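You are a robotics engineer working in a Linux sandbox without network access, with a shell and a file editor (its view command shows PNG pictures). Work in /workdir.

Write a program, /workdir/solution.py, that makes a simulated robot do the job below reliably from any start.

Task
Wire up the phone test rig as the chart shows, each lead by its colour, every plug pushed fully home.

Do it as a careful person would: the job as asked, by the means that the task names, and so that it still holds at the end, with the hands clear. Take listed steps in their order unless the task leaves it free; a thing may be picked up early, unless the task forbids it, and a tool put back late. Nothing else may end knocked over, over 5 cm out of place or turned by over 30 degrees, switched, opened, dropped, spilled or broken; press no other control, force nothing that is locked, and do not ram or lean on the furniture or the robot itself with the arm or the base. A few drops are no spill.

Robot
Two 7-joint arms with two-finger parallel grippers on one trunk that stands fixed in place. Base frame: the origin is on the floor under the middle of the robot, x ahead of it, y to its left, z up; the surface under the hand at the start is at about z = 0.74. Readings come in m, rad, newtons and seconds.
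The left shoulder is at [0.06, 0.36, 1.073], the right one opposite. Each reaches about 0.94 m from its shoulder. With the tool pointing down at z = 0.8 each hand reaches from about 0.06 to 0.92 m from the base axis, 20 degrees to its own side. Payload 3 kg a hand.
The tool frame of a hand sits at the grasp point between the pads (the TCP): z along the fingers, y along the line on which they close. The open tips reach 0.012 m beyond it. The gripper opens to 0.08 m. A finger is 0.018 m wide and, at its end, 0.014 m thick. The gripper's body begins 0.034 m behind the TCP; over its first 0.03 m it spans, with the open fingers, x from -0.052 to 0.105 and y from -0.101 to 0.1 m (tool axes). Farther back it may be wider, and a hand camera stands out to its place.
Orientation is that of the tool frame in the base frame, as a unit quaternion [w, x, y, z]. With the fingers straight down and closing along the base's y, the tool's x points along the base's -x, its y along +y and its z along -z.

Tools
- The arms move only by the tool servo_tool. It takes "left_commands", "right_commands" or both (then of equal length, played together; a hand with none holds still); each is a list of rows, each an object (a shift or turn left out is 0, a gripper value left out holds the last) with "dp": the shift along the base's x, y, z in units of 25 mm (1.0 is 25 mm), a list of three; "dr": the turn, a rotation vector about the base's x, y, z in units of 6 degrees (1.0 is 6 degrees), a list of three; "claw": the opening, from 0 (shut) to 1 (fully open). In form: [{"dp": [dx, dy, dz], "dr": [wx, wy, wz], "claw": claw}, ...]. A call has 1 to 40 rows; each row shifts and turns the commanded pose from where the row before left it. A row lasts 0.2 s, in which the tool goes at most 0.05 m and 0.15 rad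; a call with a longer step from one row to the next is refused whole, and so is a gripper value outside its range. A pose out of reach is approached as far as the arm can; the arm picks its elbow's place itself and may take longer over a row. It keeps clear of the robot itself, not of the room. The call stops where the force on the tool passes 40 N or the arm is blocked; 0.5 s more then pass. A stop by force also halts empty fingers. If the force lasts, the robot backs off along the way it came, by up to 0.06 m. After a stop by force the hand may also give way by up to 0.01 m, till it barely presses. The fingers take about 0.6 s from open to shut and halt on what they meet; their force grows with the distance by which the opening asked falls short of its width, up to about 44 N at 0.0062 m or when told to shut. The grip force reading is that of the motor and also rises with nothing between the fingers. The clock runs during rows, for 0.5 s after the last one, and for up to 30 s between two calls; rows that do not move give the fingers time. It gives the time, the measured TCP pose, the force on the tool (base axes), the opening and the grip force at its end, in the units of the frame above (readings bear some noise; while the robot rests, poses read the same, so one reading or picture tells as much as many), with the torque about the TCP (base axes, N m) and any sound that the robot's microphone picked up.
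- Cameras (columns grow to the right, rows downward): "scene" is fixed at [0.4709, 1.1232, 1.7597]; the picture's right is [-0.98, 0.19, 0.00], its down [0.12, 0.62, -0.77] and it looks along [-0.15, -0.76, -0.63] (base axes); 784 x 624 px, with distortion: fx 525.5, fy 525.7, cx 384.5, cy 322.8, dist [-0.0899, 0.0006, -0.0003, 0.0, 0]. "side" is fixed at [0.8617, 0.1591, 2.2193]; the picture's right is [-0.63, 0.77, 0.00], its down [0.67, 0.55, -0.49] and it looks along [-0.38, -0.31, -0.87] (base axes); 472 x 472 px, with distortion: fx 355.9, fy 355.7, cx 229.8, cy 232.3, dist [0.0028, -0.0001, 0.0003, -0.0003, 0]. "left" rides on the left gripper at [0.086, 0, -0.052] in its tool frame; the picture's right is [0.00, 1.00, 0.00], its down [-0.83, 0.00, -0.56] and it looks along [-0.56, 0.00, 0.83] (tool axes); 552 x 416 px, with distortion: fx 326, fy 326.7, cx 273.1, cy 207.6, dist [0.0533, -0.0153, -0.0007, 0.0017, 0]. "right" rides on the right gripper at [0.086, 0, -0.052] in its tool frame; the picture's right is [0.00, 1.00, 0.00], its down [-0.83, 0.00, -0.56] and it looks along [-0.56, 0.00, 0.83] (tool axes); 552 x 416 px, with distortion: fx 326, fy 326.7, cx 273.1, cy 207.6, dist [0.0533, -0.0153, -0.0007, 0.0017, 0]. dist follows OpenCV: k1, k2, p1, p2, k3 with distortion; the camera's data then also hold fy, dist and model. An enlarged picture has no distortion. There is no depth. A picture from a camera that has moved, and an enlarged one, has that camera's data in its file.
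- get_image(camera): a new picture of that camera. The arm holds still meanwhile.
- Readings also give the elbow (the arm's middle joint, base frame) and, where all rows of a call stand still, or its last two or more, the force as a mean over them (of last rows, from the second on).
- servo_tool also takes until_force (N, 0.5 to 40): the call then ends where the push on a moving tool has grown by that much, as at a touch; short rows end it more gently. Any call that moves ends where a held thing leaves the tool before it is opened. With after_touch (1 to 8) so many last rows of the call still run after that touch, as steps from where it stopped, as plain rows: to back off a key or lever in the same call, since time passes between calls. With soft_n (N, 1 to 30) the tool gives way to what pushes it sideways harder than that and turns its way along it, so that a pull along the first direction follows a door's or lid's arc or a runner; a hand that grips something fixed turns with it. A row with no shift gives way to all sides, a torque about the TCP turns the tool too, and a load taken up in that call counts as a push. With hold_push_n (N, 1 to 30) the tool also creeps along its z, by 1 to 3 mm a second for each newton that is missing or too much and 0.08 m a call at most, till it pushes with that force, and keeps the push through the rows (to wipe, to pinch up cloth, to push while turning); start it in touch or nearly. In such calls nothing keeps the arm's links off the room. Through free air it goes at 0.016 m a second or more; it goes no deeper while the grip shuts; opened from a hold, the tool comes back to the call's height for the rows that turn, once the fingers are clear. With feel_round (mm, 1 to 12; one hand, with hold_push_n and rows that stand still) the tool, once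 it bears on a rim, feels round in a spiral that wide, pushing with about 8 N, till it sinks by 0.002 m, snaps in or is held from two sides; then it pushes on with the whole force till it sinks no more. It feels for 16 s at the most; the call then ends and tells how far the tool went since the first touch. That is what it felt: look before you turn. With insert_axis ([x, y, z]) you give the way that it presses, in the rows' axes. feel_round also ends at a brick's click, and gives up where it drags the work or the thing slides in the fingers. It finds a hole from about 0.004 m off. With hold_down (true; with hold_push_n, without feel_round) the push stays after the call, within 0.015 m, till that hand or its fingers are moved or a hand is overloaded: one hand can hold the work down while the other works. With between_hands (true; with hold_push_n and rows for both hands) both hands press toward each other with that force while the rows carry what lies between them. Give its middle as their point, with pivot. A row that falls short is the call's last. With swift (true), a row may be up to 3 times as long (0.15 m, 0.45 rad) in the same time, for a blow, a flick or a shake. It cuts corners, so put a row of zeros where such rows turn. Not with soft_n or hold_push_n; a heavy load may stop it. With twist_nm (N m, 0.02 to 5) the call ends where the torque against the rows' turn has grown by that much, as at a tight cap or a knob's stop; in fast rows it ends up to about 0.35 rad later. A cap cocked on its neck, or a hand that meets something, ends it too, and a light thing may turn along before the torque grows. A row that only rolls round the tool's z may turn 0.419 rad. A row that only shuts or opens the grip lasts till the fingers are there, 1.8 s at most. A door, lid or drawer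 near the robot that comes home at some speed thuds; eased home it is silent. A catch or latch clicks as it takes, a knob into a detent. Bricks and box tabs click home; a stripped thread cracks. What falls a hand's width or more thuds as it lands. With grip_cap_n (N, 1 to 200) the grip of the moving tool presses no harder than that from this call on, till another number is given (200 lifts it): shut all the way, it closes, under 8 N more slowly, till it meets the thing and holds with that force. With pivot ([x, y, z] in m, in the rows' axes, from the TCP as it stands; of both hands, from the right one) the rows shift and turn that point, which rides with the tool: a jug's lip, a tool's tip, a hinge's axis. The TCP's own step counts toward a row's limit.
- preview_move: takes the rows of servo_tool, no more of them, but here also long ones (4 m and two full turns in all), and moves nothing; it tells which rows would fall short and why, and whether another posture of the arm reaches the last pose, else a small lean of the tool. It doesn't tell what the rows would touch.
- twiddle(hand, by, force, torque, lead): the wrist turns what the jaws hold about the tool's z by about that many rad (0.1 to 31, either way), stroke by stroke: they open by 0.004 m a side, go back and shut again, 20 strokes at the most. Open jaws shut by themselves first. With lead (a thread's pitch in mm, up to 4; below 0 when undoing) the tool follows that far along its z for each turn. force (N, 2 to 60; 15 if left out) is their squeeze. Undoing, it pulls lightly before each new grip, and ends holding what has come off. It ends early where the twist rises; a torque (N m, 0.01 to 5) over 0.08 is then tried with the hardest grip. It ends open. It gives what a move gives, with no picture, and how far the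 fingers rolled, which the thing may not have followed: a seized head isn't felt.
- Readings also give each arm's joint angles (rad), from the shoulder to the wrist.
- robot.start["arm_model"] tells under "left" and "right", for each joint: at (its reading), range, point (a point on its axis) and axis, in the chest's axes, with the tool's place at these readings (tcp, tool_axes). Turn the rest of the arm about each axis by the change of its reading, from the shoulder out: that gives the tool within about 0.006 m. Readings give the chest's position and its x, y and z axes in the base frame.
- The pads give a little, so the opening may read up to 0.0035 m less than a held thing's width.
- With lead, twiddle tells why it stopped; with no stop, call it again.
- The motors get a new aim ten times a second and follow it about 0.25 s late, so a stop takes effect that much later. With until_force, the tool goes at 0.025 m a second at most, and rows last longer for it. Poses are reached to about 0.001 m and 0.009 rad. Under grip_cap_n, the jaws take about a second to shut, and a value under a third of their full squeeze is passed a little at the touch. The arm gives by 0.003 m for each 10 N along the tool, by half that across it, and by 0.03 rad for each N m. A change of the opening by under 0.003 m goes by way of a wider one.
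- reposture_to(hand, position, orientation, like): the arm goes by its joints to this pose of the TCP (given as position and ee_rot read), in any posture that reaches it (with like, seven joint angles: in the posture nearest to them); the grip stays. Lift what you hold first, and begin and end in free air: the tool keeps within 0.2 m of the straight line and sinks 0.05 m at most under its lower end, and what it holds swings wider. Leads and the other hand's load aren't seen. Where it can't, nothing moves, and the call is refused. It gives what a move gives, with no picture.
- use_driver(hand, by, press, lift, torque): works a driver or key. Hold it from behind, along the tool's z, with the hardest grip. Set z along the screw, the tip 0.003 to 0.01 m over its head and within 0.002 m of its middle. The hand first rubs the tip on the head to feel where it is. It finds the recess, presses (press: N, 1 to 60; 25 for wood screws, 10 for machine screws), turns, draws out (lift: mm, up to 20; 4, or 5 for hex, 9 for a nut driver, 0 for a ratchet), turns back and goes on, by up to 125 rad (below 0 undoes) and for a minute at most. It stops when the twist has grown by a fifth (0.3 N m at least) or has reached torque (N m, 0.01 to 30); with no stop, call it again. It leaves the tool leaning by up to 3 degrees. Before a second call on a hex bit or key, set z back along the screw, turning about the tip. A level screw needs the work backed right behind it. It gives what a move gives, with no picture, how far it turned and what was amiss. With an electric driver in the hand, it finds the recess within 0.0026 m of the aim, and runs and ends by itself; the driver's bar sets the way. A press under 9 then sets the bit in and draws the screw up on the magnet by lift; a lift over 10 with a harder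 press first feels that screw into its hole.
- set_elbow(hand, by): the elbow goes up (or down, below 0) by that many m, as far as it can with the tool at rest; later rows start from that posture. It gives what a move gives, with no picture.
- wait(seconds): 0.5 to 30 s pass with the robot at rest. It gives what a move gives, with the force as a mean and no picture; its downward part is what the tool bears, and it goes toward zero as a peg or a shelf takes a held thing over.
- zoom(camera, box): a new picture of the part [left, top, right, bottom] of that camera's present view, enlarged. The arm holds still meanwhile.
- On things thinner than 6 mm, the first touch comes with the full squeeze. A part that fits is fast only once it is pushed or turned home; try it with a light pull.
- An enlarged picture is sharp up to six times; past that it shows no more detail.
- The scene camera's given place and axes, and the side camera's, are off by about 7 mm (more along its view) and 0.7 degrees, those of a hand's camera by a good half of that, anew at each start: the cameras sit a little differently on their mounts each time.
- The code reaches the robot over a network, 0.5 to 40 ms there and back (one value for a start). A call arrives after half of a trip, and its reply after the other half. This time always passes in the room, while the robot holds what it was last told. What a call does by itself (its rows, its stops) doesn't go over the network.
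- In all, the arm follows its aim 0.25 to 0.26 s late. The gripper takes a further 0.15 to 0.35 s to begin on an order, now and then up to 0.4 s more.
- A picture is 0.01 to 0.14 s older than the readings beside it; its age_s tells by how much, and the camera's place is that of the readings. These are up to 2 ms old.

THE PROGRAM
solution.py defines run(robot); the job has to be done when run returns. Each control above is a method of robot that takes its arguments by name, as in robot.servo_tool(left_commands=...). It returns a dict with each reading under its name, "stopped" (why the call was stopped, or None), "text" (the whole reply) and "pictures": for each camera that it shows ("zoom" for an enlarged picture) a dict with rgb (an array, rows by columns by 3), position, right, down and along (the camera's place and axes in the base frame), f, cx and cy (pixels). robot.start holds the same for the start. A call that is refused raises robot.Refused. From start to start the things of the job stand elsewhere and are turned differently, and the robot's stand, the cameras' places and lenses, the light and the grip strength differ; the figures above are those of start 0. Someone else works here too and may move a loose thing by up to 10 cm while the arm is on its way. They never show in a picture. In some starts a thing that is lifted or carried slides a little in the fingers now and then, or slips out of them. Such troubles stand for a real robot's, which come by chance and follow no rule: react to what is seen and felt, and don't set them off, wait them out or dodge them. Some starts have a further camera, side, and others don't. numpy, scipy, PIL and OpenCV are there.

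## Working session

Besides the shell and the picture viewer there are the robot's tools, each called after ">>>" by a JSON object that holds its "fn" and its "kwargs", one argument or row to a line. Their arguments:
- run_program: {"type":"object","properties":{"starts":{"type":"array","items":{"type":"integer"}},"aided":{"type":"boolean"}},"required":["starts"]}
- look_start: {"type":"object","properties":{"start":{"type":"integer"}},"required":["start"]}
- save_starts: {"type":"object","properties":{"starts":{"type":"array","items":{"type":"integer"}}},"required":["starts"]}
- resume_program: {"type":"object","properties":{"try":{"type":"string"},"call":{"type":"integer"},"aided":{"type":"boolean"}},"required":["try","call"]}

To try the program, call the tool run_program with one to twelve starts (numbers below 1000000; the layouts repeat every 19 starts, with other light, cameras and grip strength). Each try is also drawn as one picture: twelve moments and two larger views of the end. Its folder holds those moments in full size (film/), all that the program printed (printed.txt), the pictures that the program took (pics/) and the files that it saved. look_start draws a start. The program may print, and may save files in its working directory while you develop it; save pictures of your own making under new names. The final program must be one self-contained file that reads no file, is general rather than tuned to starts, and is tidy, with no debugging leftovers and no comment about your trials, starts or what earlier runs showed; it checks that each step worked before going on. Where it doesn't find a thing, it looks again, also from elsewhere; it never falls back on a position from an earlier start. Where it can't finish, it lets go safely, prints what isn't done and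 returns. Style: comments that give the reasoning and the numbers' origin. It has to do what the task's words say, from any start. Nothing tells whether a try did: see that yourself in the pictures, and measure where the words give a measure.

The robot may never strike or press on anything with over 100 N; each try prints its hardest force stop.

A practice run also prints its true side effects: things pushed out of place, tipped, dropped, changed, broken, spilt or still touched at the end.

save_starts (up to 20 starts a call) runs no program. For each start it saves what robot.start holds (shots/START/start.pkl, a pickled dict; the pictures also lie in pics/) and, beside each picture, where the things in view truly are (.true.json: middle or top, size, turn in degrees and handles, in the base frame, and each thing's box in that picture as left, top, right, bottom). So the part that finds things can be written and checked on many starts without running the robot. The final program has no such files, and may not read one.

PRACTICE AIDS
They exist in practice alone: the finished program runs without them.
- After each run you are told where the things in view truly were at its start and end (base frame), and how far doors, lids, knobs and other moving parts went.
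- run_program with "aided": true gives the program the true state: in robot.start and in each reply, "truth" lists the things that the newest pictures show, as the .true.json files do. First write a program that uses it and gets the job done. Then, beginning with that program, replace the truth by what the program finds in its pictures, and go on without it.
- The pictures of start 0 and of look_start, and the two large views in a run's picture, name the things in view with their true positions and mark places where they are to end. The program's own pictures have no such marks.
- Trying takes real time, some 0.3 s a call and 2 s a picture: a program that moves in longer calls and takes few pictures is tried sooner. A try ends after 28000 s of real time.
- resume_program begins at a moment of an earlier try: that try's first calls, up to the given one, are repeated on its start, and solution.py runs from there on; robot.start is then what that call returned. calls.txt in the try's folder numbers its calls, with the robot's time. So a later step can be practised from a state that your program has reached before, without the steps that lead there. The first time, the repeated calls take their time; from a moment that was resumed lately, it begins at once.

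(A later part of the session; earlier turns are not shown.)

```bash
cd /workdir && cat src/d_find.py
```

```text
# ---------------------------------------------------------------------------------------------
# Fitting a plug's outline to a picture
# ---------------------------------------------------------------------------------------------

FINGER_REACH, FINGER_HALF_WIDTH, FINGER_THICKNESS = 0.012, 0.009, 0.014     # from the data sheet


def trials_round(guess, reach, counts):
    return guess + np.array(list(product(*map(np.linspace, -np.array(reach), reach, counts))))


def search(score, trials, steps):
    """The best of the `trials`, refined within one of their `steps`, and its score."""
    results = []
    for guess in trials[np.argsort(-score(trials))[:5]]:
        for reach in (np.array(steps), np.array(steps) / 3):
            finer = trials_round(guess, reach, (5, 5, 5))
            scores = score(finer)
            guess = finer[scores.argmax()]
        results.append((guess, float(scores.max())))
    return max(results, key=lambda result: result[1])


def placed(trials, points):
    """The plane `points` as each (x, y, angle) trial moves them: trials x points x 2."""
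    x, y, angle = np.atleast_2d(trials).T[..., None]
    c, s = np.cos(angle), np.sin(angle)
    return np.stack([x + c * points[:, 0] - s * points[:, 1], y + s * points[:, 0] + c * points[:, 1]], -1)


def patch(u_range, v_range, step=0.001):
    """Points that evenly fill a rectangle and its mirror image about the u axis."""
    u, v = (np.arange(a + step / 2, b, step) for a, b in (u_range, v_range))
    return np.array(list(product(u, np.r_[v, -v])))


def plug_outline(kind, from_side):
    """Points on a plug's outline, their normals, and how far each edge reaches in depth."""
    width, height, tip, inner = KINDS[kind]
    order = -1 if from_side else 1
    body, body_depth = np.array([width, height])[::order] / 2 - (0, 0.002)      # edges rounded by 2 mm
    # The tips are 1 mm slimmer all round than the outlines printed on their sockets.
    metal, metal_depth = np.array(inner)[::order] - 0.001 if len(inner) == 2 else (inner[0] - 0.001, 0)
    end = BODY_LENGTH / 2
    edges = [((0.002 - end, body), (end - 0.002, body), body_depth),
             ((end, body - 0.001), (end, min(metal + 0.001, body - 0.002)), body_depth),
             ((end + 0.001, metal), (end + tip - 0.002, metal), metal_depth),
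             ((end + tip, metal / 2), (end + tip, 0), 0),
             ((-end, min(0.0042, body - 0.001)), (-end, body - 0.0005), body_depth),
             ((-end - BOOT_LENGTH, 0.0025), (-end - 0.001, 0.0032), 0)]
    rows = []
    for a, b, depth in edges:
        run = np.subtract(b, a)
        # Few edges run crosswise, and they alone fix the plug lengthwise: sample them densely.
        count = 2 + int(np.linalg.norm(run) / (0.0015 if run[0] else 0.0005))
        rows += [(*point, *(unit(run)[::-1] * (-1, 1)), depth) for point in np.linspace(a, b, count)]
    rows = np.vstack([rows, np.array(rows) * (1, -1, 1, -1, 1)])
    return rows[:, :2], rows[:, 2:4], rows[:, 4]


class Sheet:
    """A rectangle of the plane z = 0 of `plane`, squared up from a view."""

    def __init__(self, view, plane, low, high, step):
        self.step, self.corner = step, np.array(high)
        self.eye = plane.inverse().apply(view.pose.p)
        points = grid([*high, 0], -step * X, -step * Y, *(np.subtract(high, low) / step).astype(int))
        self.points, self.places = points[..., :2], plane.apply(points)
        self.rgb = rgb = view.sample(view.rgb, self.places)
        self.seen = view.shows(self.places)
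        self.plain = ramp((rgb.min(2) + 12) / (rgb.max(2) + 12), 0.62, 0.78)       # 1 where colourless
        self.cover = {colour: hue_match(rgb, colour) for colour in HUES}

    def at(self, image, points):
        pixels = ((self.corner - points) / self.step).astype(np.float32)
        return cv2.remap(image.astype(np.float32, copy=False), pixels[..., 1], pixels[..., 0], cv2.INTER_LINEAR)

    def finger_crossings(self, view, tool, axis, levels):
        """Where the lines of sight cross planes of the tool frame, square to one of its axes."""
        eye = tool.inverse().apply(view.pose.p)
        rays = tool.inverse().apply(self.places) - eye
        return [eye + rays * ((level - eye[axis]) / rays[..., axis, None]) for level in levels]

    def outline_scorer(self, kind, colour, from_side=False):
        """A function that rates (x, y, angle) trials: about 0.8 for a plug in plain sight."""
        points, normals, depths = plug_outline(kind, from_side)
        plastic = points[:, 0] <= BODY_LENGTH / 2
        layers = np.dstack([blurred(np.log(self.rgb + 25), 0.0003 / self.step), self.cover[colour]])
        plain, seen = self.plain.astype(np.float32), self.seen.astype(np.float32)
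        gap = 0.0005 + self.step / 2
        faint = 0.06 if colour == "white" else 0.12      # contrast that earns half the marks

        def score(trials):
            spots, outward = placed(trials, points), placed(trials * (0, 0, 1), normals)
            # Seen at a slant, a body looks wider by its depth.
            slant = np.abs(((spots - self.eye[:2]) * outward).sum(-1) / self.eye[2])
            within, beyond = (spots + (slant * depths + side)[..., None] * outward for side in (-gap, gap))
            inside = self.at(layers, within)
            change = inside - self.at(layers, beyond)
            contrast = np.linalg.norm(change[..., :3], axis=-1)
            # Any edge counts, however faint, if the plug's own stuff lies inside it.
            merit = np.where(plastic, inside[..., 3], self.at(plain, within)) * contrast / (contrast + faint) - 0.25
            if colour != "white" or not from_side:      # from there the bench may look just as white
                merit += 0.5 * plastic * change[..., 3]
            # A stray cable makes one edge; a plug makes both.
            one, other = np.split(merit * self.at(seen, spots), 2, axis=1)
            return (0.5 * np.minimum(one, other) + 0.25 * (one + other)).mean(1)

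        return score


def measure_hold(view, tool, expected, kind, colour):
    """A held plug's pose in the tool frame, from a side view, and how well the outline fits.

    The flat pads fix all but its two shifts and its turn in their plane.
    """
    sheet = Sheet(view, tool @ expected @ Pose(r=turned(np.pi / 2 * X)), (-0.055, -0.03), (0.055, 0.03), 0.0002)
    near = np.sign(tool.inverse().apply(view.pose.p)[1]) * (KINDS[kind].width / 2 + np.array([0, FINGER_THICKNESS]))
    finger = np.any([(np.abs(hits[..., 0]) < FINGER_HALF_WIDTH + 0.001) & (hits[..., 2] < FINGER_REACH)
                     for hits in sheet.finger_crossings(view, tool, 1, near)], 0)
    sheet.seen &= ~finger
    # Black and white are judged against the white finger in the same light.
    shade = sheet.rgb.max(2) / np.median(sheet.rgb.max(2)[finger])
    sheet.cover.update(black=sheet.plain * ramp(-shade, -0.6, -0.4), white=sheet.plain * ramp(shade, 0.4, 0.6))
    outline = sheet.outline_scorer(kind, colour, from_side=True)

    def score(trials):      # in doubt, the plug is where it was gripped
        return outline(trials) - 0.04 * np.linalg.norm(trials / (0.012, 0.006, 0.35), axis=1)

    fit, quality = search(score, trials_round(0, (0.016, 0.008, 0.56), (33, 21, 17)), (0.001, 0.0008, 0.05))
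    measure_hold.debug = sheet, fit  #DBG
    return expected @ Pose([fit[0], 0, fit[1]], turned(-fit[2] * Y)), quality


# ---------------------------------------------------------------------------------------------
# Finding leads on the bench
# ---------------------------------------------------------------------------------------------

Plug = namedtuple("Plug", "place heading kind score")       # place: the middle of its body, (x, y)
PLUG_LEVEL = 0.005      # a lying plug's middle is 3.5 to 6 mm above the bench
PLUG_SCORE = 0.25       # a half-covered plug scores about 0.3, a piece of cable under 0.2
TRACE_STEP = 0.006
BENCH_EDGE = (-0.325, 0.125)    # 1 cm inside its near edge and its left edge
BRACKETS = [np.array([-0.011, (low[1] + high[1]) / 2]) for low, high in CASES.values()]


def toward(heading):
    return np.stack([np.cos(heading), np.sin(heading)], -1)


def offsets_from(plug, points):
    """How far `points` lie along a plug and across it."""
    return (points - plug.place) @ turned(plug.heading * Z)[:2, :2]


def overlap(a, b):
    return (np.abs(offsets_from(b, a.place)) < (0.022, 0.008)).all()


class BenchMap(Sheet):
    """The bench round `centre`, with a 0..1 map of where each colour of lead covers it."""

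    def __init__(self, view, tool, opening, centre, reach, step, level=PLUG_LEVEL):
        super().__init__(view, Pose(level * Z), (max(centre[0] - reach, BENCH_EDGE[0]), centre[1] - reach),
                         (min(centre[0] + reach, 0.0), centre[1] + reach), step)
        # The fingers' near and far faces, with some room to spare.
        for hits in self.finger_crossings(view, tool, 0, (0.011, -0.013)):
            self.seen &= (hits[..., 2] > 0.014) | (np.abs(hits[..., 1]) < opening / 2 - 0.007)
        self.seen &= self.points[..., 1] < BENCH_EDGE[1]
        grey, bare = self.rgb.mean(2), self.seen & (self.plain > 0.99)
        bare &= np.abs(grey / self.bench_light(grey, bare) - 1) < 0.15
        shade = grey / self.bench_light(grey, bare)
        # Black plastic shows under half the bench's brightness, but for its glossy top, which is
        # filled in. White plastic shows a quarter more; so do the cases' metal brackets.
        metal = np.any([(np.abs(self.points - place) < 0.0135).all(-1) for place in BRACKETS], 0)
        self.cover.update(black=self.plain * ramp(-shade, -0.6, -0.42), white=self.plain * ramp(shade, 1.08, 1.24) * ~metal)
        self.cover = {colour: (cover * self.seen).astype(np.float32) for colour, cover in self.cover.items()}
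        self.shade = shade  #DBG

    def bench_light(self, grey, bare):
        """The bench's own brightness: a median over 6 cm, too wide for a lead to sway it."""
        size = tuple(int(n * self.step / 0.004) for n in grey.shape[::-1])
        weight, total = (cv2.resize(image.astype(np.float32), size, interpolation=cv2.INTER_AREA)
                         for image in (bare, bare * grey))
        nearby = blurred(total, 4) / (blurred(weight, 4) + 1e-9)
        coarse = cv2.medianBlur(np.clip(total + (1 - weight) * nearby, 1, 255).astype(np.uint8), 15)
        return cv2.resize(blurred(coarse.astype(np.float32), 1.5), grey.shape[::-1])

    def others(self, colour):
        return np.max([cover for other, cover in self.cover.items() if other != colour], 0)

    def plugs(self, colour, kinds):
        """The plugs of this colour, best match first."""
        own = self.cover[colour]
        if colour == "black":
            disc = cv2.getStructuringElement(cv2.MORPH_ELLIPSE, (2 * int(0.005 / self.step) + 1,) * 2)
            own = cv2.morphologyEx(own, cv2.MORPH_CLOSE, disc)
        # What lies under another lead may or may not be this one.
        maybe = np.maximum(own, 0.5 * np.max([self.cover[other] for other in HUES if other != colour], 0))
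        # Blurred by 3 mm a cable alone stays near 0.5, while a plug's body comes close to 1.
        thick = np.minimum(blurred(own, 0.003 / self.step) + 0.25, blurred(maybe, 0.003 / self.step))
        scorers = {kind: self.outline_scorer(kind, colour) for kind in kinds}
        found = []
        for _ in range(8):
            if thick.max() < 0.55:
                break
            seed = self.points[np.unravel_index(thick.argmax(), thick.shape)]
            thick[np.linalg.norm(self.points - seed, axis=-1) < 0.009] = 0
            plug = self.fit_plug(blurred(maybe, 0.001 / self.step), seed, scorers)
            if plug.score > PLUG_SCORE and not any(overlap(plug, other) for other in found):
                found.append(plug)
                thick[(np.abs(offsets_from(plug, self.points)) < (0.024, KINDS[plug.kind].width / 2 + 0.002)).all(-1)] = 0
        return sorted(found, key=lambda plug: -plug.score)

    def fit_plug(self, cover, seed, scorers):
        """A coloured bar between bare strips gives the plug's axis; its outline gives the rest."""
        half = np.mean([KINDS[kind].width for kind in scorers]) / 2
        bar, strips = (patch((-0.014, 0.014), across, 0.002) for across in ((0, half), (half + 0.001, half + 0.004)))
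        trials = trials_round([*seed, 0], (0.009, 0.009, np.pi / 2), (10, 10, 25))
        merit = self.at(cover, placed(trials, bar)).mean(1) - 0.6 * self.at(cover, placed(trials, strips)).mean(1)
        axis = trials[merit.argmax()]
        near = trials_round(0, (0.009, 0.002, 0.14), (15, 5, 5))
        trials = np.vstack([np.column_stack([placed(axis, near[:, :2])[0], axis[2] + flip + near[:, 2]])
                            for flip in (0, np.pi)])
        fits = {kind: search(score, trials, (0.001, 0.001, 0.05)) for kind, score in scorers.items()}
        kind = max(fits, key=lambda kind: fits[kind][1])
        (x, y, heading), score = fits[kind]
        return Plug(np.array([x, y]), wrap(heading), kind, score)

    def cable(self, colour, plug, length):
        """Follow a lead from the middle of `plug` backward: rows of (x, y, direction)."""
        # Its own colour draws the search on; where another lead lies over it, it may go on unseen.
        worth = blurred(np.maximum(self.cover[colour], 0.35 * self.others(colour)), 0.001 / self.step) - 0.4
        away = plug.heading + np.pi
        paths = np.array([[[*(plug.place + i * TRACE_STEP * toward(away)), away] for i in range(4)]])
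        totals, best = np.zeros(1), (0, paths[0])
        bends = np.linspace(-0.45, 0.45, 9)     # the cable does not bend tighter than 13 mm
        for _ in range(int(length / TRACE_STEP) - 3):
            last = paths[:, -1:]
            directions = last[..., 2] + bends
            halfway, ends = (last[..., :2] + share * TRACE_STEP * toward(directions) for share in (0.5, 1))
            gains = (totals[:, None] + self.at(worth, halfway) + self.at(worth, ends) - 2 * bends ** 2).ravel()
            steps = np.dstack([ends, directions]).reshape(-1, 3)
            order = np.argsort(-gains)
            _, distinct = np.unique(np.round(steps[order] / (0.002, 0.002, 0.2)), axis=0, return_index=True)
            keep = order[np.sort(distinct)[:150]]
            paths, totals = np.concatenate([paths[keep // len(bends)], steps[keep, None]], 1), gains[keep]
            best = max(best, (totals[0], paths[0]), key=lambda entry: entry[0])
        return best[1]

    def clutter(self, colour, plug, cable):
        """Two maps of what is in the way of taking `plug`: anything at all, and other plugs."""
        itself = (np.abs(offsets_from(plug, self.points) - (0.004, 0)) < (0.028, KINDS[plug.kind].width / 2 + 0.0025)).all(-1)
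        line = np.zeros(itself.shape, np.uint8)
        pixels = ((self.corner - cable[:, :2]) / self.step)[:, ::-1].round().astype(np.int32)
        cv2.polylines(line, [pixels], False, 1, int(0.009 / self.step))
        # The plug's own shadow passes for black and its metal tip for white.
        doubtful = {colour, "black", "white"}
        things = np.max([cover * ~(itself | (line > 0)) if other in doubtful else cover
                         for other, cover in self.cover.items()], 0)
        cores = ramp(blurred(things, 0.003 / self.step), 0.68, 0.78)
        bodies = things * cv2.dilate(cores, np.ones((int(0.009 / self.step),) * 2))
        return np.dstack([things + 0.15 * ~self.seen, bodies]).astype(np.float32)
```

```bash
cd /workdir && cat src/g_job.py
```

```text
# ---------------------------------------------------------------------------------------------
# The job
# ---------------------------------------------------------------------------------------------

WIRING = {"red": (1, 2), "yellow": (3, 6), "green": (4, 7), "black": (0, 5), "orange": (14, 17),
          "purple": (13, 16), "blue": (8, 11), "pink": (9, 12), "white": (10, 15)}
LOOK_TILT = np.radians(15)
SHOW_X, SHOW_Z = -0.075, 0.065      # where a held plug is measured: just clear of the plugged leads
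TRAVEL_Z = 0.09                     # with the TCP this high the hand passes over every case
SNAG_FORCE = 5      # N: well over a lead's weight and stiffness, half of what it takes to unseat a plug
PATIENCE = 16       # tries in a row at one lead


class Job:
    def __init__(self, robot):
        self.arms = Arms(robot)
        self.hand = None                # the working hand; the other one watches it
        self.wiring = {colour: [SOCKETS[i] for i in pair] for colour, pair in WIRING.items()}
        self.plugged = {}               # socket name -> colour
        self.sightings = {}             # colour -> y of its loose plugs when last seen
        self.tries = Counter()          # colour -> tries since one of its plugs went in
        self.stuck = set()              # leads to be moved before they are gripped again
        self.waited = set()             # (lead, lead that lay on top of it)
        self.drift = {hand: np.zeros(3) for hand in HANDS}      # sockets as felt, less as seen
        self.dice = np.random.default_rng(0)

    def free_sockets(self, colour):
        return [socket for socket in self.wiring[colour] if socket.name not in self.plugged]

    def used_sockets(self, colour=None):
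        return [socket for socket in SOCKETS if socket.name in self.plugged
                and colour in (None, self.plugged[socket.name])]

    # ----- getting about -----

    def watch_pose(self, y):
        """Where the other hand stands, out of the way, to see a plug held at `y` from the side."""
        return looking_at(np.array([SHOW_X, y, SHOW_Z]), 0.31, SIDE[self.hand] * np.pi / 2, *np.radians([15, 10]))

    def travel(self, *path, opening=None, **options):
        """Take the working hand along `path`, with the other one keeping its distance."""
        stopped = self.arms.move({self.hand: path, OTHER[self.hand]: [self.watch_pose(pose.p[1]) for pose in path]},
                                 openings=None if opening is None else {self.hand: opening}, **options)
        if stopped:
            raise Trouble(f"the {self.hand} hand {stopped}")

    def carry(self, *path):
        self.travel(*path, pace=0.02, until_force=SNAG_FORCE)

    def feel_to(self, *path, pace=0.005):
        """Move the working hand alone till it meets something. Returns whether it did."""
        return bool(self.arms.move({self.hand: path}, pace, until_force=SNAG_FORCE))

    def at_height(self, z):
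        tool = self.arms.pose(self.hand)
        return tool.shifted((z - tool.p[2]) * Z)

    def hand_for(self, y):
        return "left" if y + self.arms.frame.p[1] > 0 else "right"

    def headings(self, y):
        """The headings that the working hand's last joint allows it at `y`."""
        side = SIDE[self.hand]
        inward = np.arctan2(0.36 - side * (self.arms.frame.p[1] + y), 0.5)
        return sorted(side * np.array([-np.radians(38) - inward, np.radians(100)]))

    # ----- looking -----

    def look_down(self, place, height):
        self.travel(camera_at(np.array([*place, height]), camera_ahead(0, LOOK_TILT)), opening=FULL_OPENING)

    def wide_map(self, hand):
        self.arms.tag = 'over'  #DBG
        view = self.arms.look(hand)
        return BenchMap(view, self.arms.pose(hand), self.arms.width(hand), (-0.15, view.pose.p[1]), 0.22, 0.001)

    def overview(self, y, near):
        """A map of the bench round `y`, by the hand that can work between there and `near`."""
        y = np.clip(y, -0.9, 0.03)
        self.hand = self.hand_for((2 * y + near) / 3)
        self.look_down((-0.05, y), 0.26)
        return self.wide_map(self.hand)

    def close_map(self, place, reach=0.065, level=PLUG_LEVEL):
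        """A map from straight above, so that raised cables show where they really are."""
        self.look_down((min(place[0], -0.028), place[1]), 0.165 + level + max(0, reach - 0.08))
        self.arms.tag = 'close %.4f %.4f %.4f %.4f' % (*place, reach, level)  #DBG
        view = self.arms.look(self.hand, [*place, level], 1.4)
        return BenchMap(view, self.arms.pose(self.hand), self.arms.width(self.hand), place, reach, 0.0005, level)

    def as_seen(self, socket, bench):
        """Where a seated plug shows on a map of the bench."""
        eye, middle = bench.eye, socket.place - BODY_LENGTH / 2 * X - PLUG_LEVEL * Z
        return Plug((eye + (middle - eye) * eye[2] / (eye[2] - middle[2]))[:2], 0, socket.kind, 1)

    def loose_plugs(self, bench, colour):
        free = self.free_sockets(colour)
        # Any seated plug casts a shadow that may pass for black.
        seated = [self.as_seen(socket, bench) for socket in self.used_sockets(None if colour == "black" else colour)]
        return [plug for plug in bench.plugs(colour, sorted({socket.kind for socket in free}))
                if plug.place[0] < -0.005 and not any(overlap(plug, other) for other in seated)][:len(free)]

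    def survey(self):
        """Turn both cameras to the front and note where each lead lies."""
        arms = self.arms
        stops = {"left": (-0.02, -0.26), "right": (-0.5, -0.74)}
        # Each wrist can turn round only by way of the other hand's side.
        arms.move({hand: [Pose([-0.13, stops[hand][0], 0.19], camera_behind(-SIDE[hand] * np.pi / 2, 0))]
                   for hand in HANDS})
        found = {colour: [] for colour in self.wiring}
        for stop in range(2):
            arms.move({hand: [camera_at(np.array([-0.05, stops[hand][stop], 0.26]), camera_ahead(0, LOOK_TILT))]
                       for hand in HANDS})
            for hand in HANDS:
                bench = self.wide_map(hand)
                for colour in found:
                    found[colour] += self.loose_plugs(bench, colour)
        self.sightings = {colour: max(plugs, key=lambda plug: plug.score).place[1]
                          for colour, plugs in found.items() if plugs}
        log('SURVEY', {c: round(float(y), 3) for c, y in self.sightings.items()})  #DBG

    def find(self, colour):
        """A map centred on this lead, and its loose plugs; none if they are hidden."""
        home = np.mean([socket.place[1] for socket in self.free_sockets(colour)])
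        start = self.sightings.get(colour, home)
        # A plugged lead cannot be far, but a loose one may be anywhere.
        shifts = (0, 0.2, -0.2) if self.used_sockets(colour) else (0, 0.2, -0.2, 0.4, -0.4, 0.6, -0.6)
        best = None
        for y in (start + shift for shift in shifts if -1.0 < start + shift < 0.15):
            bench = self.overview(y, home)
            plugs = self.loose_plugs(bench, colour)
            if plugs and (best is None or plugs[0].score > best.score):
                best = plugs[0]
            if best and best.score > 0.4:
                break
        if best is None:
            return bench, []
        self.sightings[colour] = best.place[1]
        if abs(best.place[1] - bench.eye[1]) > 0.08:
            bench = self.overview(best.place[1], home)
            plugs = self.loose_plugs(bench, colour)
        return bench, plugs

    # ----- gripping and letting go -----

    def grip_at(self, tool, opening, pace=0.005):
        """Come straight down to `tool` and shut the fingers, unless they land high on something."""
        arms, hover = self.arms, tool.shifted(0.04 * Z)
        self.travel(tool.shifted(max(0.045, TRAVEL_Z - tool.p[2]) * Z), opening=opening)
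        arms.move({self.hand: [hover]}, 0.02)
        arms.settle(self.hand, hover)
        if self.feel_to(tool.shifted(0.006 * Z)) or self.feel_to(tool, pace=pace):
            short = arms.pose(self.hand).p[2] - tool.p[2]
            if short > 0.006:       # more than a cable's thickness
                raise Trouble(f"the fingers landed on something {short:.3f} m too high")
            arms.move({self.hand: [arms.pose(self.hand).shifted(0.0005 * Z)]})
        arms.set_fingers(self.hand, 0)

    def let_go(self):
        """Open the fingers a little and rise to travel height, with no cable caught on them."""
        arms = self.arms
        if arms.width(self.hand) < 0.03:
            arms.set_fingers(self.hand, arms.width(self.hand) + 0.008)
        for away in ((-0.012, 0, 0), (0.01, 0, -0.02), (-0.04, 0, -0.02)):
            if arms.pose(self.hand).p[2] > TRAVEL_Z - 0.005:
                return
            if not self.feel_to(self.at_height(TRAVEL_Z).shifted((away[0], 0, 0))):
                return
            log('NOTE caught while rising')  #DBG
            self.feel_to(arms.pose(self.hand).shifted(-0.015 * Z))

    def put_back(self, tool):
        """Lay what is held where it was taken up, or as near to there as its cable allows."""
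        here = self.arms.pose(self.hand)
        if here.p[0] > SHOW_X and here.p[2] > 0.025:
            self.feel_to(here.shifted((SHOW_X - here.p[0]) * X))
        height = max(self.arms.pose(self.hand).p[2], 0.06 * (np.linalg.norm((here.p - tool.p)[:2]) > 0.04))
        try:
            self.carry(self.at_height(height), tool.shifted((height - tool.p[2]) * Z))
        except Trouble:
            pass        # then it is laid down here
        self.feel_to(self.at_height(tool.p[2] + 0.003))

    # ----- pulling a plug into the clear -----

    def pull_clear(self, colour, bench, plug, cable):
        """Draw a plug out from under other leads, or away from the cases, by its cable."""
        used = self.used_sockets(colour)
        spread = 0.5 * self.tries[colour]       # the longer it takes, the more ways are tried
        pull = plan_pull(cable, bench, bench.clutter(colour, plug, cable[:30]), obstacles(self.used_sockets()),
                         self.headings(plug.place[1]), used[0].place if used else None,
                         lambda: spread * self.dice.random())
        if pull is None:
            raise Trouble(f"the {colour} cable cannot be reached")
        log('PULL', colour, pull.cost, pull.start.p, np.degrees(wrap(pull.start.heading)), pull.end.p, np.degrees(wrap(pull.end.heading)))  #DBG
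        # The cable's middle is only 2 mm up, so the fingers go down till they touch the bench.
        self.grip_at(pull.start.shifted(-0.002 * Z), PINCH_OPENING, pace=0.002)
        if self.arms.width(self.hand) < 0.0015:
            raise Trouble(f"the fingers missed the {colour} cable")
        self.stuck.discard(colour)
        self.sightings[colour] = (pull.end.p[1] + plug.place[1]) / 2
        try:
            self.carry(pull.start.shifted(0.01 * Z), pull.end.shifted(0.01 * Z))
        finally:
            self.feel_to(self.at_height(pull.end.p[2] + 0.003))
        self.let_go()

    def dig_out(self, colour):
        """Follow a lead from its plugged end to where it disappears, and pull on that end."""
        for socket in self.used_sockets(colour):
            y = socket.place[1]
            for _ in range(2):      # the second look is from between the two ends
                bench = self.overview(y, socket.place[1])
                cable = bench.cable(colour, self.as_seen(socket, bench), CABLE_LENGTH + 0.03)[::-1] + (0, 0, np.pi)
                y = (socket.place[1] + cable[0, 1]) / 2
            return self.pull_clear(colour, bench, Plug(cable[0, :2], cable[0, 2] + np.pi, socket.kind, 0), cable)
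        raise Trouble(f"no {colour} plug was seen")

    # ----- plugging in -----

    def insertion_pose(self, socket, held):
        """The tool with its plug home; if the hand needs the room, the plug may slope a little."""
        home = Pose(socket.place + self.drift[self.hand] * (0, 1, 1))
        boxes = obstacles([other for other in self.used_sockets() if other is not socket])
        for slope in np.radians([0, -3, 3, -6, 6]):
            tool = home @ Pose(r=turned(slope * Y)) @ Pose(-BODY_LENGTH / 2 * X) @ held.inverse()
            if tool.r[0, 2] < np.sin(np.radians(42)) and clearance(tool, KINDS[socket.kind].width, boxes) > 0.0005:
                return tool
        raise Trouble("the plug sits too badly in the fingers")

    def push_home(self, socket, held, force, feel):
        """Push till the plug sinks no more. Returns whether it snapped in, and how far it is off."""
        arms = self.arms
        heard = len(arms.sounds)
        arms.servo({self.hand: [{}] * 3}, hold_push_n=force, feel_round=feel, insert_axis=list(arms.frame.r[:, 0]))
        off = (arms.pose(self.hand) @ held).apply(BODY_LENGTH / 2 * X) - socket.place
        log('INSERT', socket.name, self.hand, force, 'off', (off * 1e3).round(1), 'drift', (self.drift[self.hand] * 1e3).round(1), arms.sounds[heard:], arms.reading['time'])  #DBG
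        return "snap" in arms.sounds[heard:], off

    def seat(self, colour, socket, held):
        """Measure the plug in the fingers, feel it into its socket and push it home."""
        arms, hand = self.arms, self.hand
        for _ in range(3):
            self.carry(Pose([SHOW_X, socket.place[1], SHOW_Z]) @ held.inverse())
            arms.tag = 'side %s %s %s' % (colour, socket.kind, ' '.join('%.5f' % v for v in np.r_[held.p, Rotation.from_matrix(held.r).as_rotvec()]))  #DBG
            view = arms.look(OTHER[hand], (arms.pose(hand) @ held).p, 3)
            old = held  #DBG
            held, quality = measure_hold(view, arms.pose(hand), held, socket.kind, colour)
            log('HOLD', quality, ((old.inverse() @ held).p * 1e3).round(1), np.degrees(old.turn_to(held)[1]), arms.width(hand))  #DBG
            if quality < 0.1 or not self.holds(socket.kind):
                raise Trouble(f"the {colour} plug is not held properly")
            before = self.insertion_pose(socket, held).shifted(-(KINDS[socket.kind].tip + 0.003) * X)
            if self.feel_to(before.shifted(-0.008 * X), before):
                raise Trouble(f"the {colour} plug caught before {socket.name}")
            arms.settle(hand, before)
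            # The catch takes about 10 N; a plug that went in a little askew needs more.
            snapped, off = self.push_home(socket, held, 18, 4)
            if not snapped and off[0] > 0.002 - KINDS[socket.kind].tip:
                snapped, off = self.push_home(socket, held, 28, 1)
            if snapped:
                self.drift[hand] += 0.4 * np.clip(off - self.drift[hand], -0.002, 0.002)
                return
            arms.move({hand: [arms.pose(hand).shifted(-0.025 * X)]}, 0.005)
        raise Trouble(f"the {colour} plug did not snap into {socket.name}")

    def holds(self, kind):
        # The pads give, so the opening reads about 0.7 mm less than the plug's width.
        return abs(self.arms.width(self.hand) + 0.0007 - KINDS[kind].width) < 0.0017

    def plug_in(self, colour, plug, socket, grip, covered):
        """Take `plug` to `socket`; `covered` says that a cable lies over its front."""
        arms = self.arms
        self.stuck.add(colour)
        self.grip_at(grip.tool, grip.opening)
        # The width in the fingers tells the two ends of a USB lead apart better than the picture.
        fitting = [s for s in [socket] + self.free_sockets(colour) if self.holds(s.kind)]
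        if not fitting:
            raise Trouble(f"the fingers closed to {arms.width(self.hand):.4f} m on the {colour} plug")
        socket, tool = fitting[0], arms.pose(self.hand)
        held = tool.inverse() @ lying(plug._replace(heading=grip.tool.heading, kind=socket.kind))
        held.p[1] = 0
        drawn = tool.shifted([*(-(0.032 if covered else 0.008) * toward(plug.heading)), 0.006])
        # On a long way the lead is lifted higher, so that it does not sweep the others along.
        height = np.interp(abs(socket.place[1] - plug.place[1]), (0.05, 0.15), (0.07, 0.10))
        try:
            self.carry(drawn, drawn.shifted(height * Z), Pose([SHOW_X, socket.place[1], height]) @ held.inverse())
            self.seat(colour, socket, held)
        except Trouble:
            if arms.width(self.hand) > 0.0015:
                self.put_back(drawn.shifted(-0.006 * Z))
            else:
                self.stuck.discard(colour)
                self.sightings[colour] = arms.pose(self.hand).p[1]
            raise
        self.plugged[socket.name] = colour
        self.stuck.discard(colour)
        self.tries[colour] = 0
        self.let_go()

    # ----- choosing what to do -----

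    def grip_for(self, colour, bench, plug):
        clutter = bench.clutter(colour, plug, bench.cable(colour, plug, 0.05))
        grip = plan_grip(plug, bench, clutter, obstacles(self.used_sockets()), self.headings(plug.place[1]))
        front = placed([*plug.place, plug.heading], patch((0.008, 0.032), (0, 0.003)))
        return grip, bench.at(clutter, front)[..., 0].mean() > 0.06

    def choose(self, colour, bench, plugs):
        """The plug to take next and its socket."""
        free = self.free_sockets(colour)
        if len({socket.kind for socket in free}) == 1 and len(plugs) == 2:     # keep the lead uncrossed
            pairs = list(zip(sorted(plugs, key=lambda plug: -plug.place[1]), free))
        else:
            pairs = [(plug, socket) for plug in plugs for socket in free if socket.kind == plug.kind]

        def cost(plug, socket):
            grip, _ = self.grip_for(colour, bench, plug)
            # A short way leaves the second plug where it is, unless the cable then hangs over it.
            hangs_over = any(abs(other.place[1] - socket.place[1]) < 0.015 and other.place[0] > -0.15
                             for other in plugs if other is not plug)
            return (min(grip.cost if grip else 15, 15) + 30 * abs(plug.place[1] - socket.place[1])
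                    + 3 * hangs_over - 8 * plug.score + self.tries[colour] * self.dice.random())

        return min(pairs, key=lambda pair: cost(*pair))

    def lying_on_top(self, colour, bench, plugs):
        """A lead not yet begun that lies across this one and has not been waited for, or None."""
        path = np.vstack([bench.cable(colour, plug, CABLE_LENGTH / 2)[:, :2] for plug in plugs])
        path = np.linspace(path[:-1], path[1:], 4)[:, np.linalg.norm(np.diff(path, axis=0), axis=1) < 0.01]
        hidden = bench.at(bench.cover[colour], path) < 0.3
        for other in self.wiring:
            if other != colour and not self.used_sockets(other) and (colour, other) not in self.waited:
                if (bench.at(bench.cover[other], path) * hidden > 0.8).sum() >= 2:
                    self.waited |= {(colour, other), (other, colour)}
                    return other
        return None

    def advance(self, colour):
        """Take one step with this lead. Returns another lead if that had better go first."""
        bench, plugs = self.find(colour)
        log('FOUND', colour, [(round(p.score, 2), p.place.round(3).tolist(), round(np.degrees(p.heading)), p.kind) for p in plugs])  #DBG
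        if not plugs:
            return self.dig_out(colour)
        if not self.used_sockets(colour) and (other := self.lying_on_top(colour, bench, plugs)):
            log('NOTE', other, 'lies on', colour)  #DBG
            return other
        plug, socket = self.choose(colour, bench, plugs)
        if others := [other.place[1] for other in plugs if other is not plug]:
            self.sightings[colour] = others[0]
        # Every second try after a failure is a plain grip again, in case the cable is no help.
        if colour not in self.stuck or self.tries[colour] % 4 == 3:
            close = self.close_map(plug.place)
            same = [other for other in close.plugs(colour, [plug.kind]) if np.linalg.norm(other.place - plug.place) < 0.02]
            if same:
                grip, covered = self.grip_for(colour, close, same[0])
                log('CLOSE', colour, same[0].score, same[0].place, np.degrees(same[0].heading), socket.name, 'grip', grip and (round(grip.cost, 1), round(grip.opening, 4), round(np.degrees(grip.tool.heading)), round(np.degrees(np.arccos(-grip.tool.r[2, 2])))), covered)  #DBG
                if grip and grip.cost < 4 + self.tries[colour]:
                    return self.plug_in(colour, same[0], socket, grip, covered)
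            elif self.tries[colour] % 2:
                raise Trouble(f"the {colour} plug was not there on a closer look")
        return self.pull_clear(colour, bench, plug, bench.cable(colour, plug, 0.2))

    # ----- checking -----

    def inspect(self):
        """Look at every plugged socket from above; take those that are not right off the list."""
        for box in CASES:
            sockets = [socket for socket in self.used_sockets() if socket.name.startswith(box)]
            if not sockets:
                continue
            ys = [socket.place[1] for socket in sockets]
            middle = (max(ys) + min(ys)) / 2
            self.hand = self.hand_for(middle)
            panel = self.close_map((-0.028, middle), max(max(ys) - middle + 0.02, 0.065), SOCKET_Z)
            for socket in sockets:
                colour = self.plugged[socket.name]
                fit, quality = search(panel.outline_scorer(socket.kind, colour),
                                      trials_round([-0.022, socket.place[1], 0], (0.012, 0.003, 0.18), (25, 7, 7)),
                                      (0.001, 0.001, 0.03))
                log('CHECK', socket.name, colour, round(quality, 2), ((fit - (-0.014, socket.place[1], 0)) * (1e3, 1e3, 57.3)).round(1))  #DBG

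    def work(self):
        self.arms.find_rig()
        self.survey()
        queue = list(self.wiring)
        while queue:
            colour = queue[0]
            self.tries[colour] += 1
            log('=====', colour, self.tries[colour], self.arms.reading['time'])  #DBG
            try:
                if first := self.advance(colour):
                    self.tries[colour] -= 1
                    queue = [first] + [other for other in queue if other != first]
                    continue
            except Trouble as trouble:
                log('TROUBLE', trouble)  #DBG
                self.let_go()
            if not self.free_sockets(colour) or self.tries[colour] >= PATIENCE:
                queue.remove(colour)
            elif self.tries[colour] % 4 == 0 and self.tries[colour]:
                queue.append(queue.pop(0))      # the others may make way for it
        self.inspect()
        for y in (-0.7, -0.4, -0.1):  #DBG
            self.overview(y, y)  #DBG
        print(len(self.plugged), "plugged")


def run(robot):
    Job(robot).work()
```

```bash
cd /workdir && ls; ls runs 2>/dev/null | tail -30; cat summ.py lg.py qs.py; cat build.py
```

```text
ba0.py
build.py
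colstat.py
cov.py
dev.py
exlib.py
lg.py
mont.py
off.py
pics
qs.py
runs
sh.py
shots
solution.py
src
src_009
start0
summ.py
t1.py
t10.py
t11.py
t2.py
t3.py
t4.py
t5.py
t6.py
t7.py
t8.py
t8b.py
t9.py
tile.py
v
x_collect.py
002_start0
003_start0
004_start0
005_start0
006_start0
007_start0
008_start1
008_start11
008_start3
008_start4
008_start7
008_start8
009_start0
009_start10
009_start2
009_start5
009_start6
009_start9
010_start1
010_start10
010_start2
010_start3
010_start6
010_start9
import sys,glob,re
# summ.py run [start] : one line per start, one token per attempt; troubles abbreviated
for d in sorted(glob.glob('runs/%s_start%s'%(sys.argv[1],sys.argv[2] if len(sys.argv)>2 else '*'))):
    L=open(d+'/log.txt').read().splitlines()
    out='';last=None
    for l in L:
        w=l.split()
        if l.startswith('====='):
            if w[1]!=last: out+='\n  %s@%d:'%(w[1],float(w[3]))
            else: out+=' |'
            last=w[1]
        elif l.startswith('CLOSE'): m=re.search(r'grip (None|\((?:np.float\d+\()?([\d.]+))',l); out+=' g'+(m.group(2) or '-')
        elif l.startswith('PULL'): out+=' P%.0f'%float(w[2])
        elif l.startswith('INSERT'): out+=' OK' if 'snap' in l else ' no(%s)'%re.search(r'off \[([^,]*)',l).group(1)
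        elif l.startswith('FOUND') and l.endswith('[]'): out+=' unseen'
        elif l.startswith('HOLD') and float(w[1])<0.2: out+=' q%.2f'%float(w[1])
        elif l.startswith(('TROUBLE','NOTE')):
            t=' '.join(w[1:]); t=re.sub(r'hand stopped in row \d+ \((\w)\w+ hand\): the ',r'stop \1 ',t); t=re.sub(r'\b(the|plug|fingers|on|to|something)\b ?','',t)
            out+=' <'+t[:34].strip()+'>'
        elif l.startswith('   .') and re.search(r' (pop|thud|crack)',l) and not out.endswith('!'): out+=' '+re.search(r' (pop|thud|crack)',l).group(1)+'!'
        elif l.startswith('   .') and 'limit' in l and not out.endswith('40N'): out+=' 40N'
    lines=[x for x in out.split('\n') if x and (len(sys.argv)>3 or not re.fullmatch(r'\s*\w+@\d+:( g[\d.]+ OK( \|)?)+',x))]
    print('##',d.split('/')[1],open(d+'/printed.txt').read().strip()[-200:]); print('\n'.join(lines))
import sys,re
# lg.py run_start t0 t1 [all]: log lines of the working hand between two times
L=open('runs/%s/log.txt'%sys.argv[1]).read().splitlines(); t=0; prev=None
for i,l in enumerate(L):
    w=l.split()
    if l.startswith('   .'): t=float(w[2])
    if not float(sys.argv[2])<=t<=float(sys.argv[3]): continue
    if l.startswith('   .'):
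        if prev==w[1] and len(sys.argv)<5: continue
        prev=w[1]
        l=re.sub(r'stopped in row (\d+) \((\w)\w+ hand\): ',r'STOP\1\2 ',l); l=l.replace('the force on the tool changed by as much as was asked; the commanded pose now lies on the hand','touch')
        if len(sys.argv)<5: l=re.sub(r'q \[.*?\]','',l)
        print(l[5:].replace(', ',' ')[:170])
    elif l.startswith('VIEW'): print('VIEW',w[1],l.split(']')[-1][:30])
    else: print(l.replace(', ',' ')[:170])
import sys,re,glob,json,numpy as np
for d in sorted(glob.glob('runs/%s_*'%sys.argv[1])):
    Q={'l':[],'r':[]}
    for l in open(d+'/log.txt'):
        if l.startswith('   .'):
            w=l.split(); a=[json.loads(x) for x in re.findall(r'\[.*?\]',l)[:4]]
            Q[w[3]].append([float(w[2])]+a[0]+a[3])
    for h in Q:
        q=np.array(Q[h]); q=q[q[:,0]>30]
        bad=np.where((np.abs(q[:,8])>2.2)|(q[:,9]<-.3))[0]
        print(d[5:],h,'min',q[:,4:].min(0),'max',q[:,4:].max(0),'bad from',q[bad[0],0] if len(bad) else None,len(bad))
import sys,glob
# build.py [final] [extra files...]
args=sys.argv[1:]; final=args[:1]==['final']
if final: args=args[1:]
files=sorted(glob.glob('src/[a-z]_*.py'))+args
text=''
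for f in files:
    text+=open(f).read().rstrip('\n')+'\n\n\n'
text=text.rstrip('\n')+'\n'
if final: text=''.join(l for l in text.splitlines(True) if '#DBG' not in l)
open('solution.py','w').write(text); compile(text,'solution.py','exec'); print(len(text.splitlines()),'lines')
```

```bash
cd /workdir && grep -h CHECK runs/010_*/log.txt | awk '{print $2,$3,$4,$5,$6,$7,$8}' | sort | awk '{k=$1" "$2" "$3; a[k]=a[k]" | "$4" "$5$6$7} END{for(k in a) print k, a[k]}' | sort; python3 summ.py 010
```

```text
FIXTURE AUDIO pink  | 0.49 [-0.2,0.8,0.3] | 0.6 [-0.2,-0.8,-0.9] | 0.71 [-0.5,-0.8,-1.1] | 0.73 [-0.2,0.2,-0.6] | 0.73 [-0.3,-1.0,0.0] | 0.73 [-0.7,-0.5,0.0]
FIXTURE BATT yellow  | 0.0 [-21.3,-4.3,-12.6] | 0.73 [-0.8,-0.2,0.6] | 0.73 [-1.2,-0.2,-0.3] | 0.75 [-0.7,0.7,0.3] | 0.76 [-0.8,-0.7,0.3]
FIXTURE GND black  | 0.0 [-21.3,-4.3,-12.6] | 0.79 [-0.3,0.8,-0.3] | 0.79 [-0.8,-0.2,0.0] | 0.8 [-0.3,-0.8,-0.3] | 0.82 [-0.5,-0.3,0.3] | 0.82 [0.0,-0.3,0.0]
FIXTURE TEST green  | 0.0 [-21.3,-4.3,-12.6] | 0.71 [-0.8,-0.8,-0.3] | 0.71 [0.0,-0.3,-0.3] | 0.73 [-0.3,-0.3,0.3] | 0.74 [-0.7,-0.7,0.6]
FIXTURE UART blue  | 0.64 [-0.3,-1.2,-0.6] | 0.72 [-0.2,-0.8,-0.3] | 0.72 [-0.3,0.5,-0.6] | 0.73 [-0.5,-0.8,-0.6]
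FIXTURE USB white  | 0.21 [0.0,-3.0,-4.3] | 0.26 [-0.7,-3.2,6.6] | 0.26 [0.5,-2.0,-4.0] | 0.3 [0.7,-1.0,0.9] | 0.76 [0.8,0.8,0.9]
HUB 1 white  | 0.29 [1.7,0.8,-1.1] | 0.32 [-1.5,0.7,-1.1] | 0.36 [0.3,-1.2,0.6] | 0.38 [-1.0,4.0,-12.0] | 0.38 [0.2,1.5,0.6] | 0.48 [-1.3,1.2,-0.3]
HUB 12V orange  | 0.73 [-1.8,-0.2,-1.1] | 0.74 [0.0,0.3,0.0] | 0.76 [-0.2,-0.7,-1.1] | 0.77 [-1.7,0.2,0.6] | 0.8 [-0.3,-1.3,-2.3] | 0.8 [-0.3,0.3,-1.1]
HUB 2 purple  | 0.68 [-1.5,0.5,-0.3] | 0.74 [-0.2,1.0,-1.4] | 0.75 [-5.5,-1.3,4.9] | 0.75 [0.0,-0.3,0.0] | 0.77 [-0.2,-1.3,-0.3] | 0.77 [-0.3,0.8,0.0]
METER A red  | 0.0 [-21.3,-4.3,-12.6] | 0.7 [-0.2,-0.3,0.6] | 0.7 [-0.2,-0.3,0.6] | 0.71 [0.0,1.0,0.0] | 0.73 [0.0,0.2,0.6] | 0.77 [-0.2,-0.8,0.0]
METER COM yellow  | 0.0 [-21.3,-4.3,-12.6] | 0.71 [0.0,-0.5,0.0] | 0.72 [0.0,-0.7,0.0] | 0.75 [0.0,-0.2,0.0] | 0.75 [0.0,1.0,0.0] | 0.76 [-0.2,-1.0,0.3]
METER V green  | 0.0 [-21.3,-4.3,-12.6] | 0.2 [-0.3,-0.8,0.0] | 0.24 [-1.8,1.2,-0.3] | 0.24 [-2.3,-1.3,-0.3] | 0.26 [0.8,-0.2,1.1] | 0.27 [0.8,-0.2,1.4]
PROGRAMMER 12V orange  | 0.72 [-0.8,-0.5,-0.6] | 0.75 [-0.8,-1.0,-1.7] | 0.78 [-0.3,-0.3,-0.6] | 0.78 [-1.0,0.5,-0.6] | 0.79 [0.0,-0.8,-0.3]
PROGRAMMER AUDIO pink  | 0.12 [0.5,-0.2,-0.3] | 0.69 [-0.5,-0.7,0.3] | 0.69 [-0.5,0.7,-0.6] | 0.69 [-0.7,1.2,0.0] | 0.71 [0.0,0.5,0.0] | 0.72 [0.0,-0.5,0.0]
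PROGRAMMER UART blue  | 0.6 [-0.7,0.2,0.9] | 0.63 [-0.5,-0.8,2.3] | 0.64 [-1.3,1.5,1.1] | 0.73 [-0.3,1.2,0.0]
PROGRAMMER USB purple  | 0.72 [-1.5,0.3,0.0] | 0.73 [-1.3,1.2,0.0] | 0.78 [-0.3,0.3,0.3] | 0.79 [-0.7,0.8,-0.3] | 0.81 [0.0,-0.5,0.0] | 0.82 [-0.5,-1.0,0.0]
SUPPLY + red  | 0.0 [-21.3,-4.3,-12.6] | 0.72 [0.0,-0.2,0.0] | 0.73 [0.0,-0.5,0.0] | 0.74 [0.0,0.3,0.0] | 0.78 [-0.5,-1.2,0.0] | 0.78 [0.0,-0.2,0.0]
SUPPLY - black  | 0.0 [-21.3,-4.3,-12.6] | 0.69 [0.0,-0.3,0.0] | 0.69 [0.0,0.2,0.6] | 0.7 [0.0,0.0,0.6] | 0.73 [0.0,0.5,0.6] | 0.77 [0.0,-0.8,0.0]
## 010_start1 18 plugged
  green@216: g42.0 P12 | g0.3 OK | g0.0 OK
  black@341: g0.5 OK | g- P6 | g13.2 P2 | g1.8 OK
  pink@735: g2.1 OK | g9.5 P7 <missed pink cable> | g10.7 P4 40N | g13.4 P4 | g3.5 OK
  white@902: g0.6 OK | g13.6 P4 | g0.0 OK
## 010_start10 17 plugged
  black@313: g0.1 OK | g27.6 P13 | g12.6 P3 | g5.0 OK
  purple@556: <pink lies purple>
  purple@642: g0.5 OK | g8.2 P8 <right stop r held thing left tool;> | g3.9 OK
  blue@754: <blue was not there a closer look> | g12.5 P4 | g0.1 OK | g- P6 40N | g8.9 P2 | g0.0 OK
  white@957: g8.0 P6 | g0.0 OK | unseen P4 | g- P4 | unseen P5 | unseen P6 | unseen P6 40N | unseen P8 | unseen P7 | unseen P8 | unseen P8 | unseen P7 40N <right stop r force tool changed by> | unseen P7 | unseen P7 | unseen P8 40N | unseen P8 | unseen P8 40N | unseen P8
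## 010_start2 17 plugged
  green@206: <blue lies green>
  blue@207: g0.0 OK | g- P2 | g0.2 OK
  green@313: g3.4 OK | g- <green cable cannot be reached> | g- <green cable cannot be reached> | g- <green cable cannot be reached> | g- <green cable cannot be reached>
  purple@562: <pink lies purple>
  green@801: g- <green cable cannot be reached> | g- <green cable cannot be reached> | g- <green cable cannot be reached> | g- <green cable cannot be reached> | g- <green cable cannot be reached> | g- <green cable cannot be reached> | g- <green cable cannot be reached> | g- <green cable cannot be reached> | g- <green cable cannot be reached> | g- <green cable cannot be reached> | g- <green cable cannot be reached> | g- <green cable cannot be reached>
## 010_start3 16 plugged
  orange@401: g0.6 OK | g5.8 P2 <missed orange cable> | g4.2 no(-1.6) OK
  blue@625: g2.0 no(-15.7) no(-18.2) no(-19.0) <blue did not snap into FIXTURE UAR> | P2 <missed blue cable> | g0.4 no(-21.0) no(-19.3) no(-19.9) <blue did not snap into FIXTURE UAR> | P2 <missed blue cable>
  pink@887: <blue lies pink>
  blue@888: P2 <missed blue cable> | P2 <missed blue cable> | g0.0 no(-19.3) no(-24.3) no(-22.5) <blue did not snap into FIXTURE UAR> | P2 <missed blue cable>
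  white@1146: g2.4 no(-41.2) no(-41.7) OK | g11.6 P2 <missed white cable> | g11.3 P2 <missed white cable> | g11.4 P3 <missed white cable> | g11.7 P2 <missed white cable>
  blue@1323: P2 <missed blue cable> | P2 <missed blue cable> | g1.8 no(-19.7) no(-24.7) no(-22.3) <blue did not snap into FIXTURE UAR> | P2 <missed blue cable>
  white@1506: g13.0 P2 <missed white cable> | g11.6 P3 <missed white cable> | g11.6 P2 | g8.1 <landed 0.010 m too high>
  blue@1599: P3 <missed blue cable> | P3 <missed blue cable> | g0.2 no(-19.0) no(-18.5) no(-14.7) <blue did not snap into FIXTURE UAR> | P2 <missed blue cable>
  white@1792: P4 <missed white cable> | P3 | g3.2 OK
## 010_start6 14 plugged
  red@35: <yellow lies red>
  yellow@49: g1.8 OK | g5.9 P13 <left stop l force tool changed by> | g9.2 P11 | g1.8 <left stop l force tool changed by> | P5 40N
  red@208: g5.0 P2 40N | g0.2 OK | g12.8 P4 | g1.4 no(-2.3) OK
  green@384: g1.7 <landed 0.008 m too high> | P13 <missed green cable> | g0.8 OK | g2.3 OK
  orange@605: <purple lies orange>
  orange@693: g0.0 OK | g4.3 <landed 0.012 m too high> | P5 | <right stop r arm was blocked (arm> | g2.2 <closed 0.0001 m orange>
  blue@805: <pink lies blue>
  pink@808: g0.0 no(-17.3) no(-36.5) no(-36.4) <pink did not snap into FIXTURE AUD> | P13 <missed pink cable> | g0.5 no(-3.5) OK | g0.4 OK
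  blue@1034: g0.9 no(-47.4) no(-43.3) no(-46.1) <blue did not snap into FIXTURE UAR> | P2 <missed blue cable> | g0.9 no(-43.1) no(-43.7) no(-44.3) <blue did not snap into FIXTURE UAR> | P2 <missed blue cable>
  white@1273: g0.2 OK | g1.4 no(-4.6) OK
  yellow@1383: unseen <yellow cable cannot be reached> | unseen <yellow cable cannot be reached> | unseen <yellow cable cannot be reached> | unseen <yellow cable cannot be reached>
  orange@1411: P5 | g- P6 | g- P7 <landed 0.086 m too high> | <right stop r arm was blocked (arm>
  blue@1513: <right stop r arm was blocked (arm> | P3 <missed blue cable> | g2.0 no(-46.5) no(-37.5) no(-43.3) <blue did not snap into FIXTURE UAR> | P2 <missed blue cable>
  yellow@1665: unseen P17 | unseen P5 | unseen P16 <missed yellow cable> | unseen P14 <missed yellow cable>
  orange@1799: unseen P7 40N | g- P7 | g- P6 | g- P5
  blue@1945: P4 <missed blue cable> | P3 <missed blue cable> | <blue was not there a closer look> | P3 <missed blue cable>
  yellow@2027: unseen <yellow cable cannot be reached> | unseen P10 <missed yellow cable> | g- P15 | g12.2 <left stop l force tool changed by>
  orange@2146: <right stop r arm was blocked (arm> | g- P5 | unseen P7 <missed orange cable> | unseen P9
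  blue@2253: P3 | g0.0 <closed 0.0001 m blue> | g0.0 <closed 0.0000 m blue> | P2
## 010_start9 18 plugged
  red@34: g0.2 OK | g2.0 <landed 0.009 m too high> | P2 | g1.3 OK
  black@316: g0.1 OK | g- P5 | g3.9 OK
  purple@533: g0.0 OK | g10.7 P2 <missed purple cable> 40N <caught while rising> | g0.0 OK
  blue@653: g30.7 P3 | g0.0 OK | g1.5 OK
  pink@767: g41.3 P9 <missed pink cable> | g40.6 P10 <missed pink cable> | g41.5 P12 <missed pink cable> | g41.3 P12 <missed pink cable>
  pink@947: g48.2 P4 | g0.0 OK | g9.8 P12 | g5.9 <landed 0.009 m too high> | g8.7 P7 | g1.5 <right stop r force tool changed by> | P5 | g2.2 OK
```

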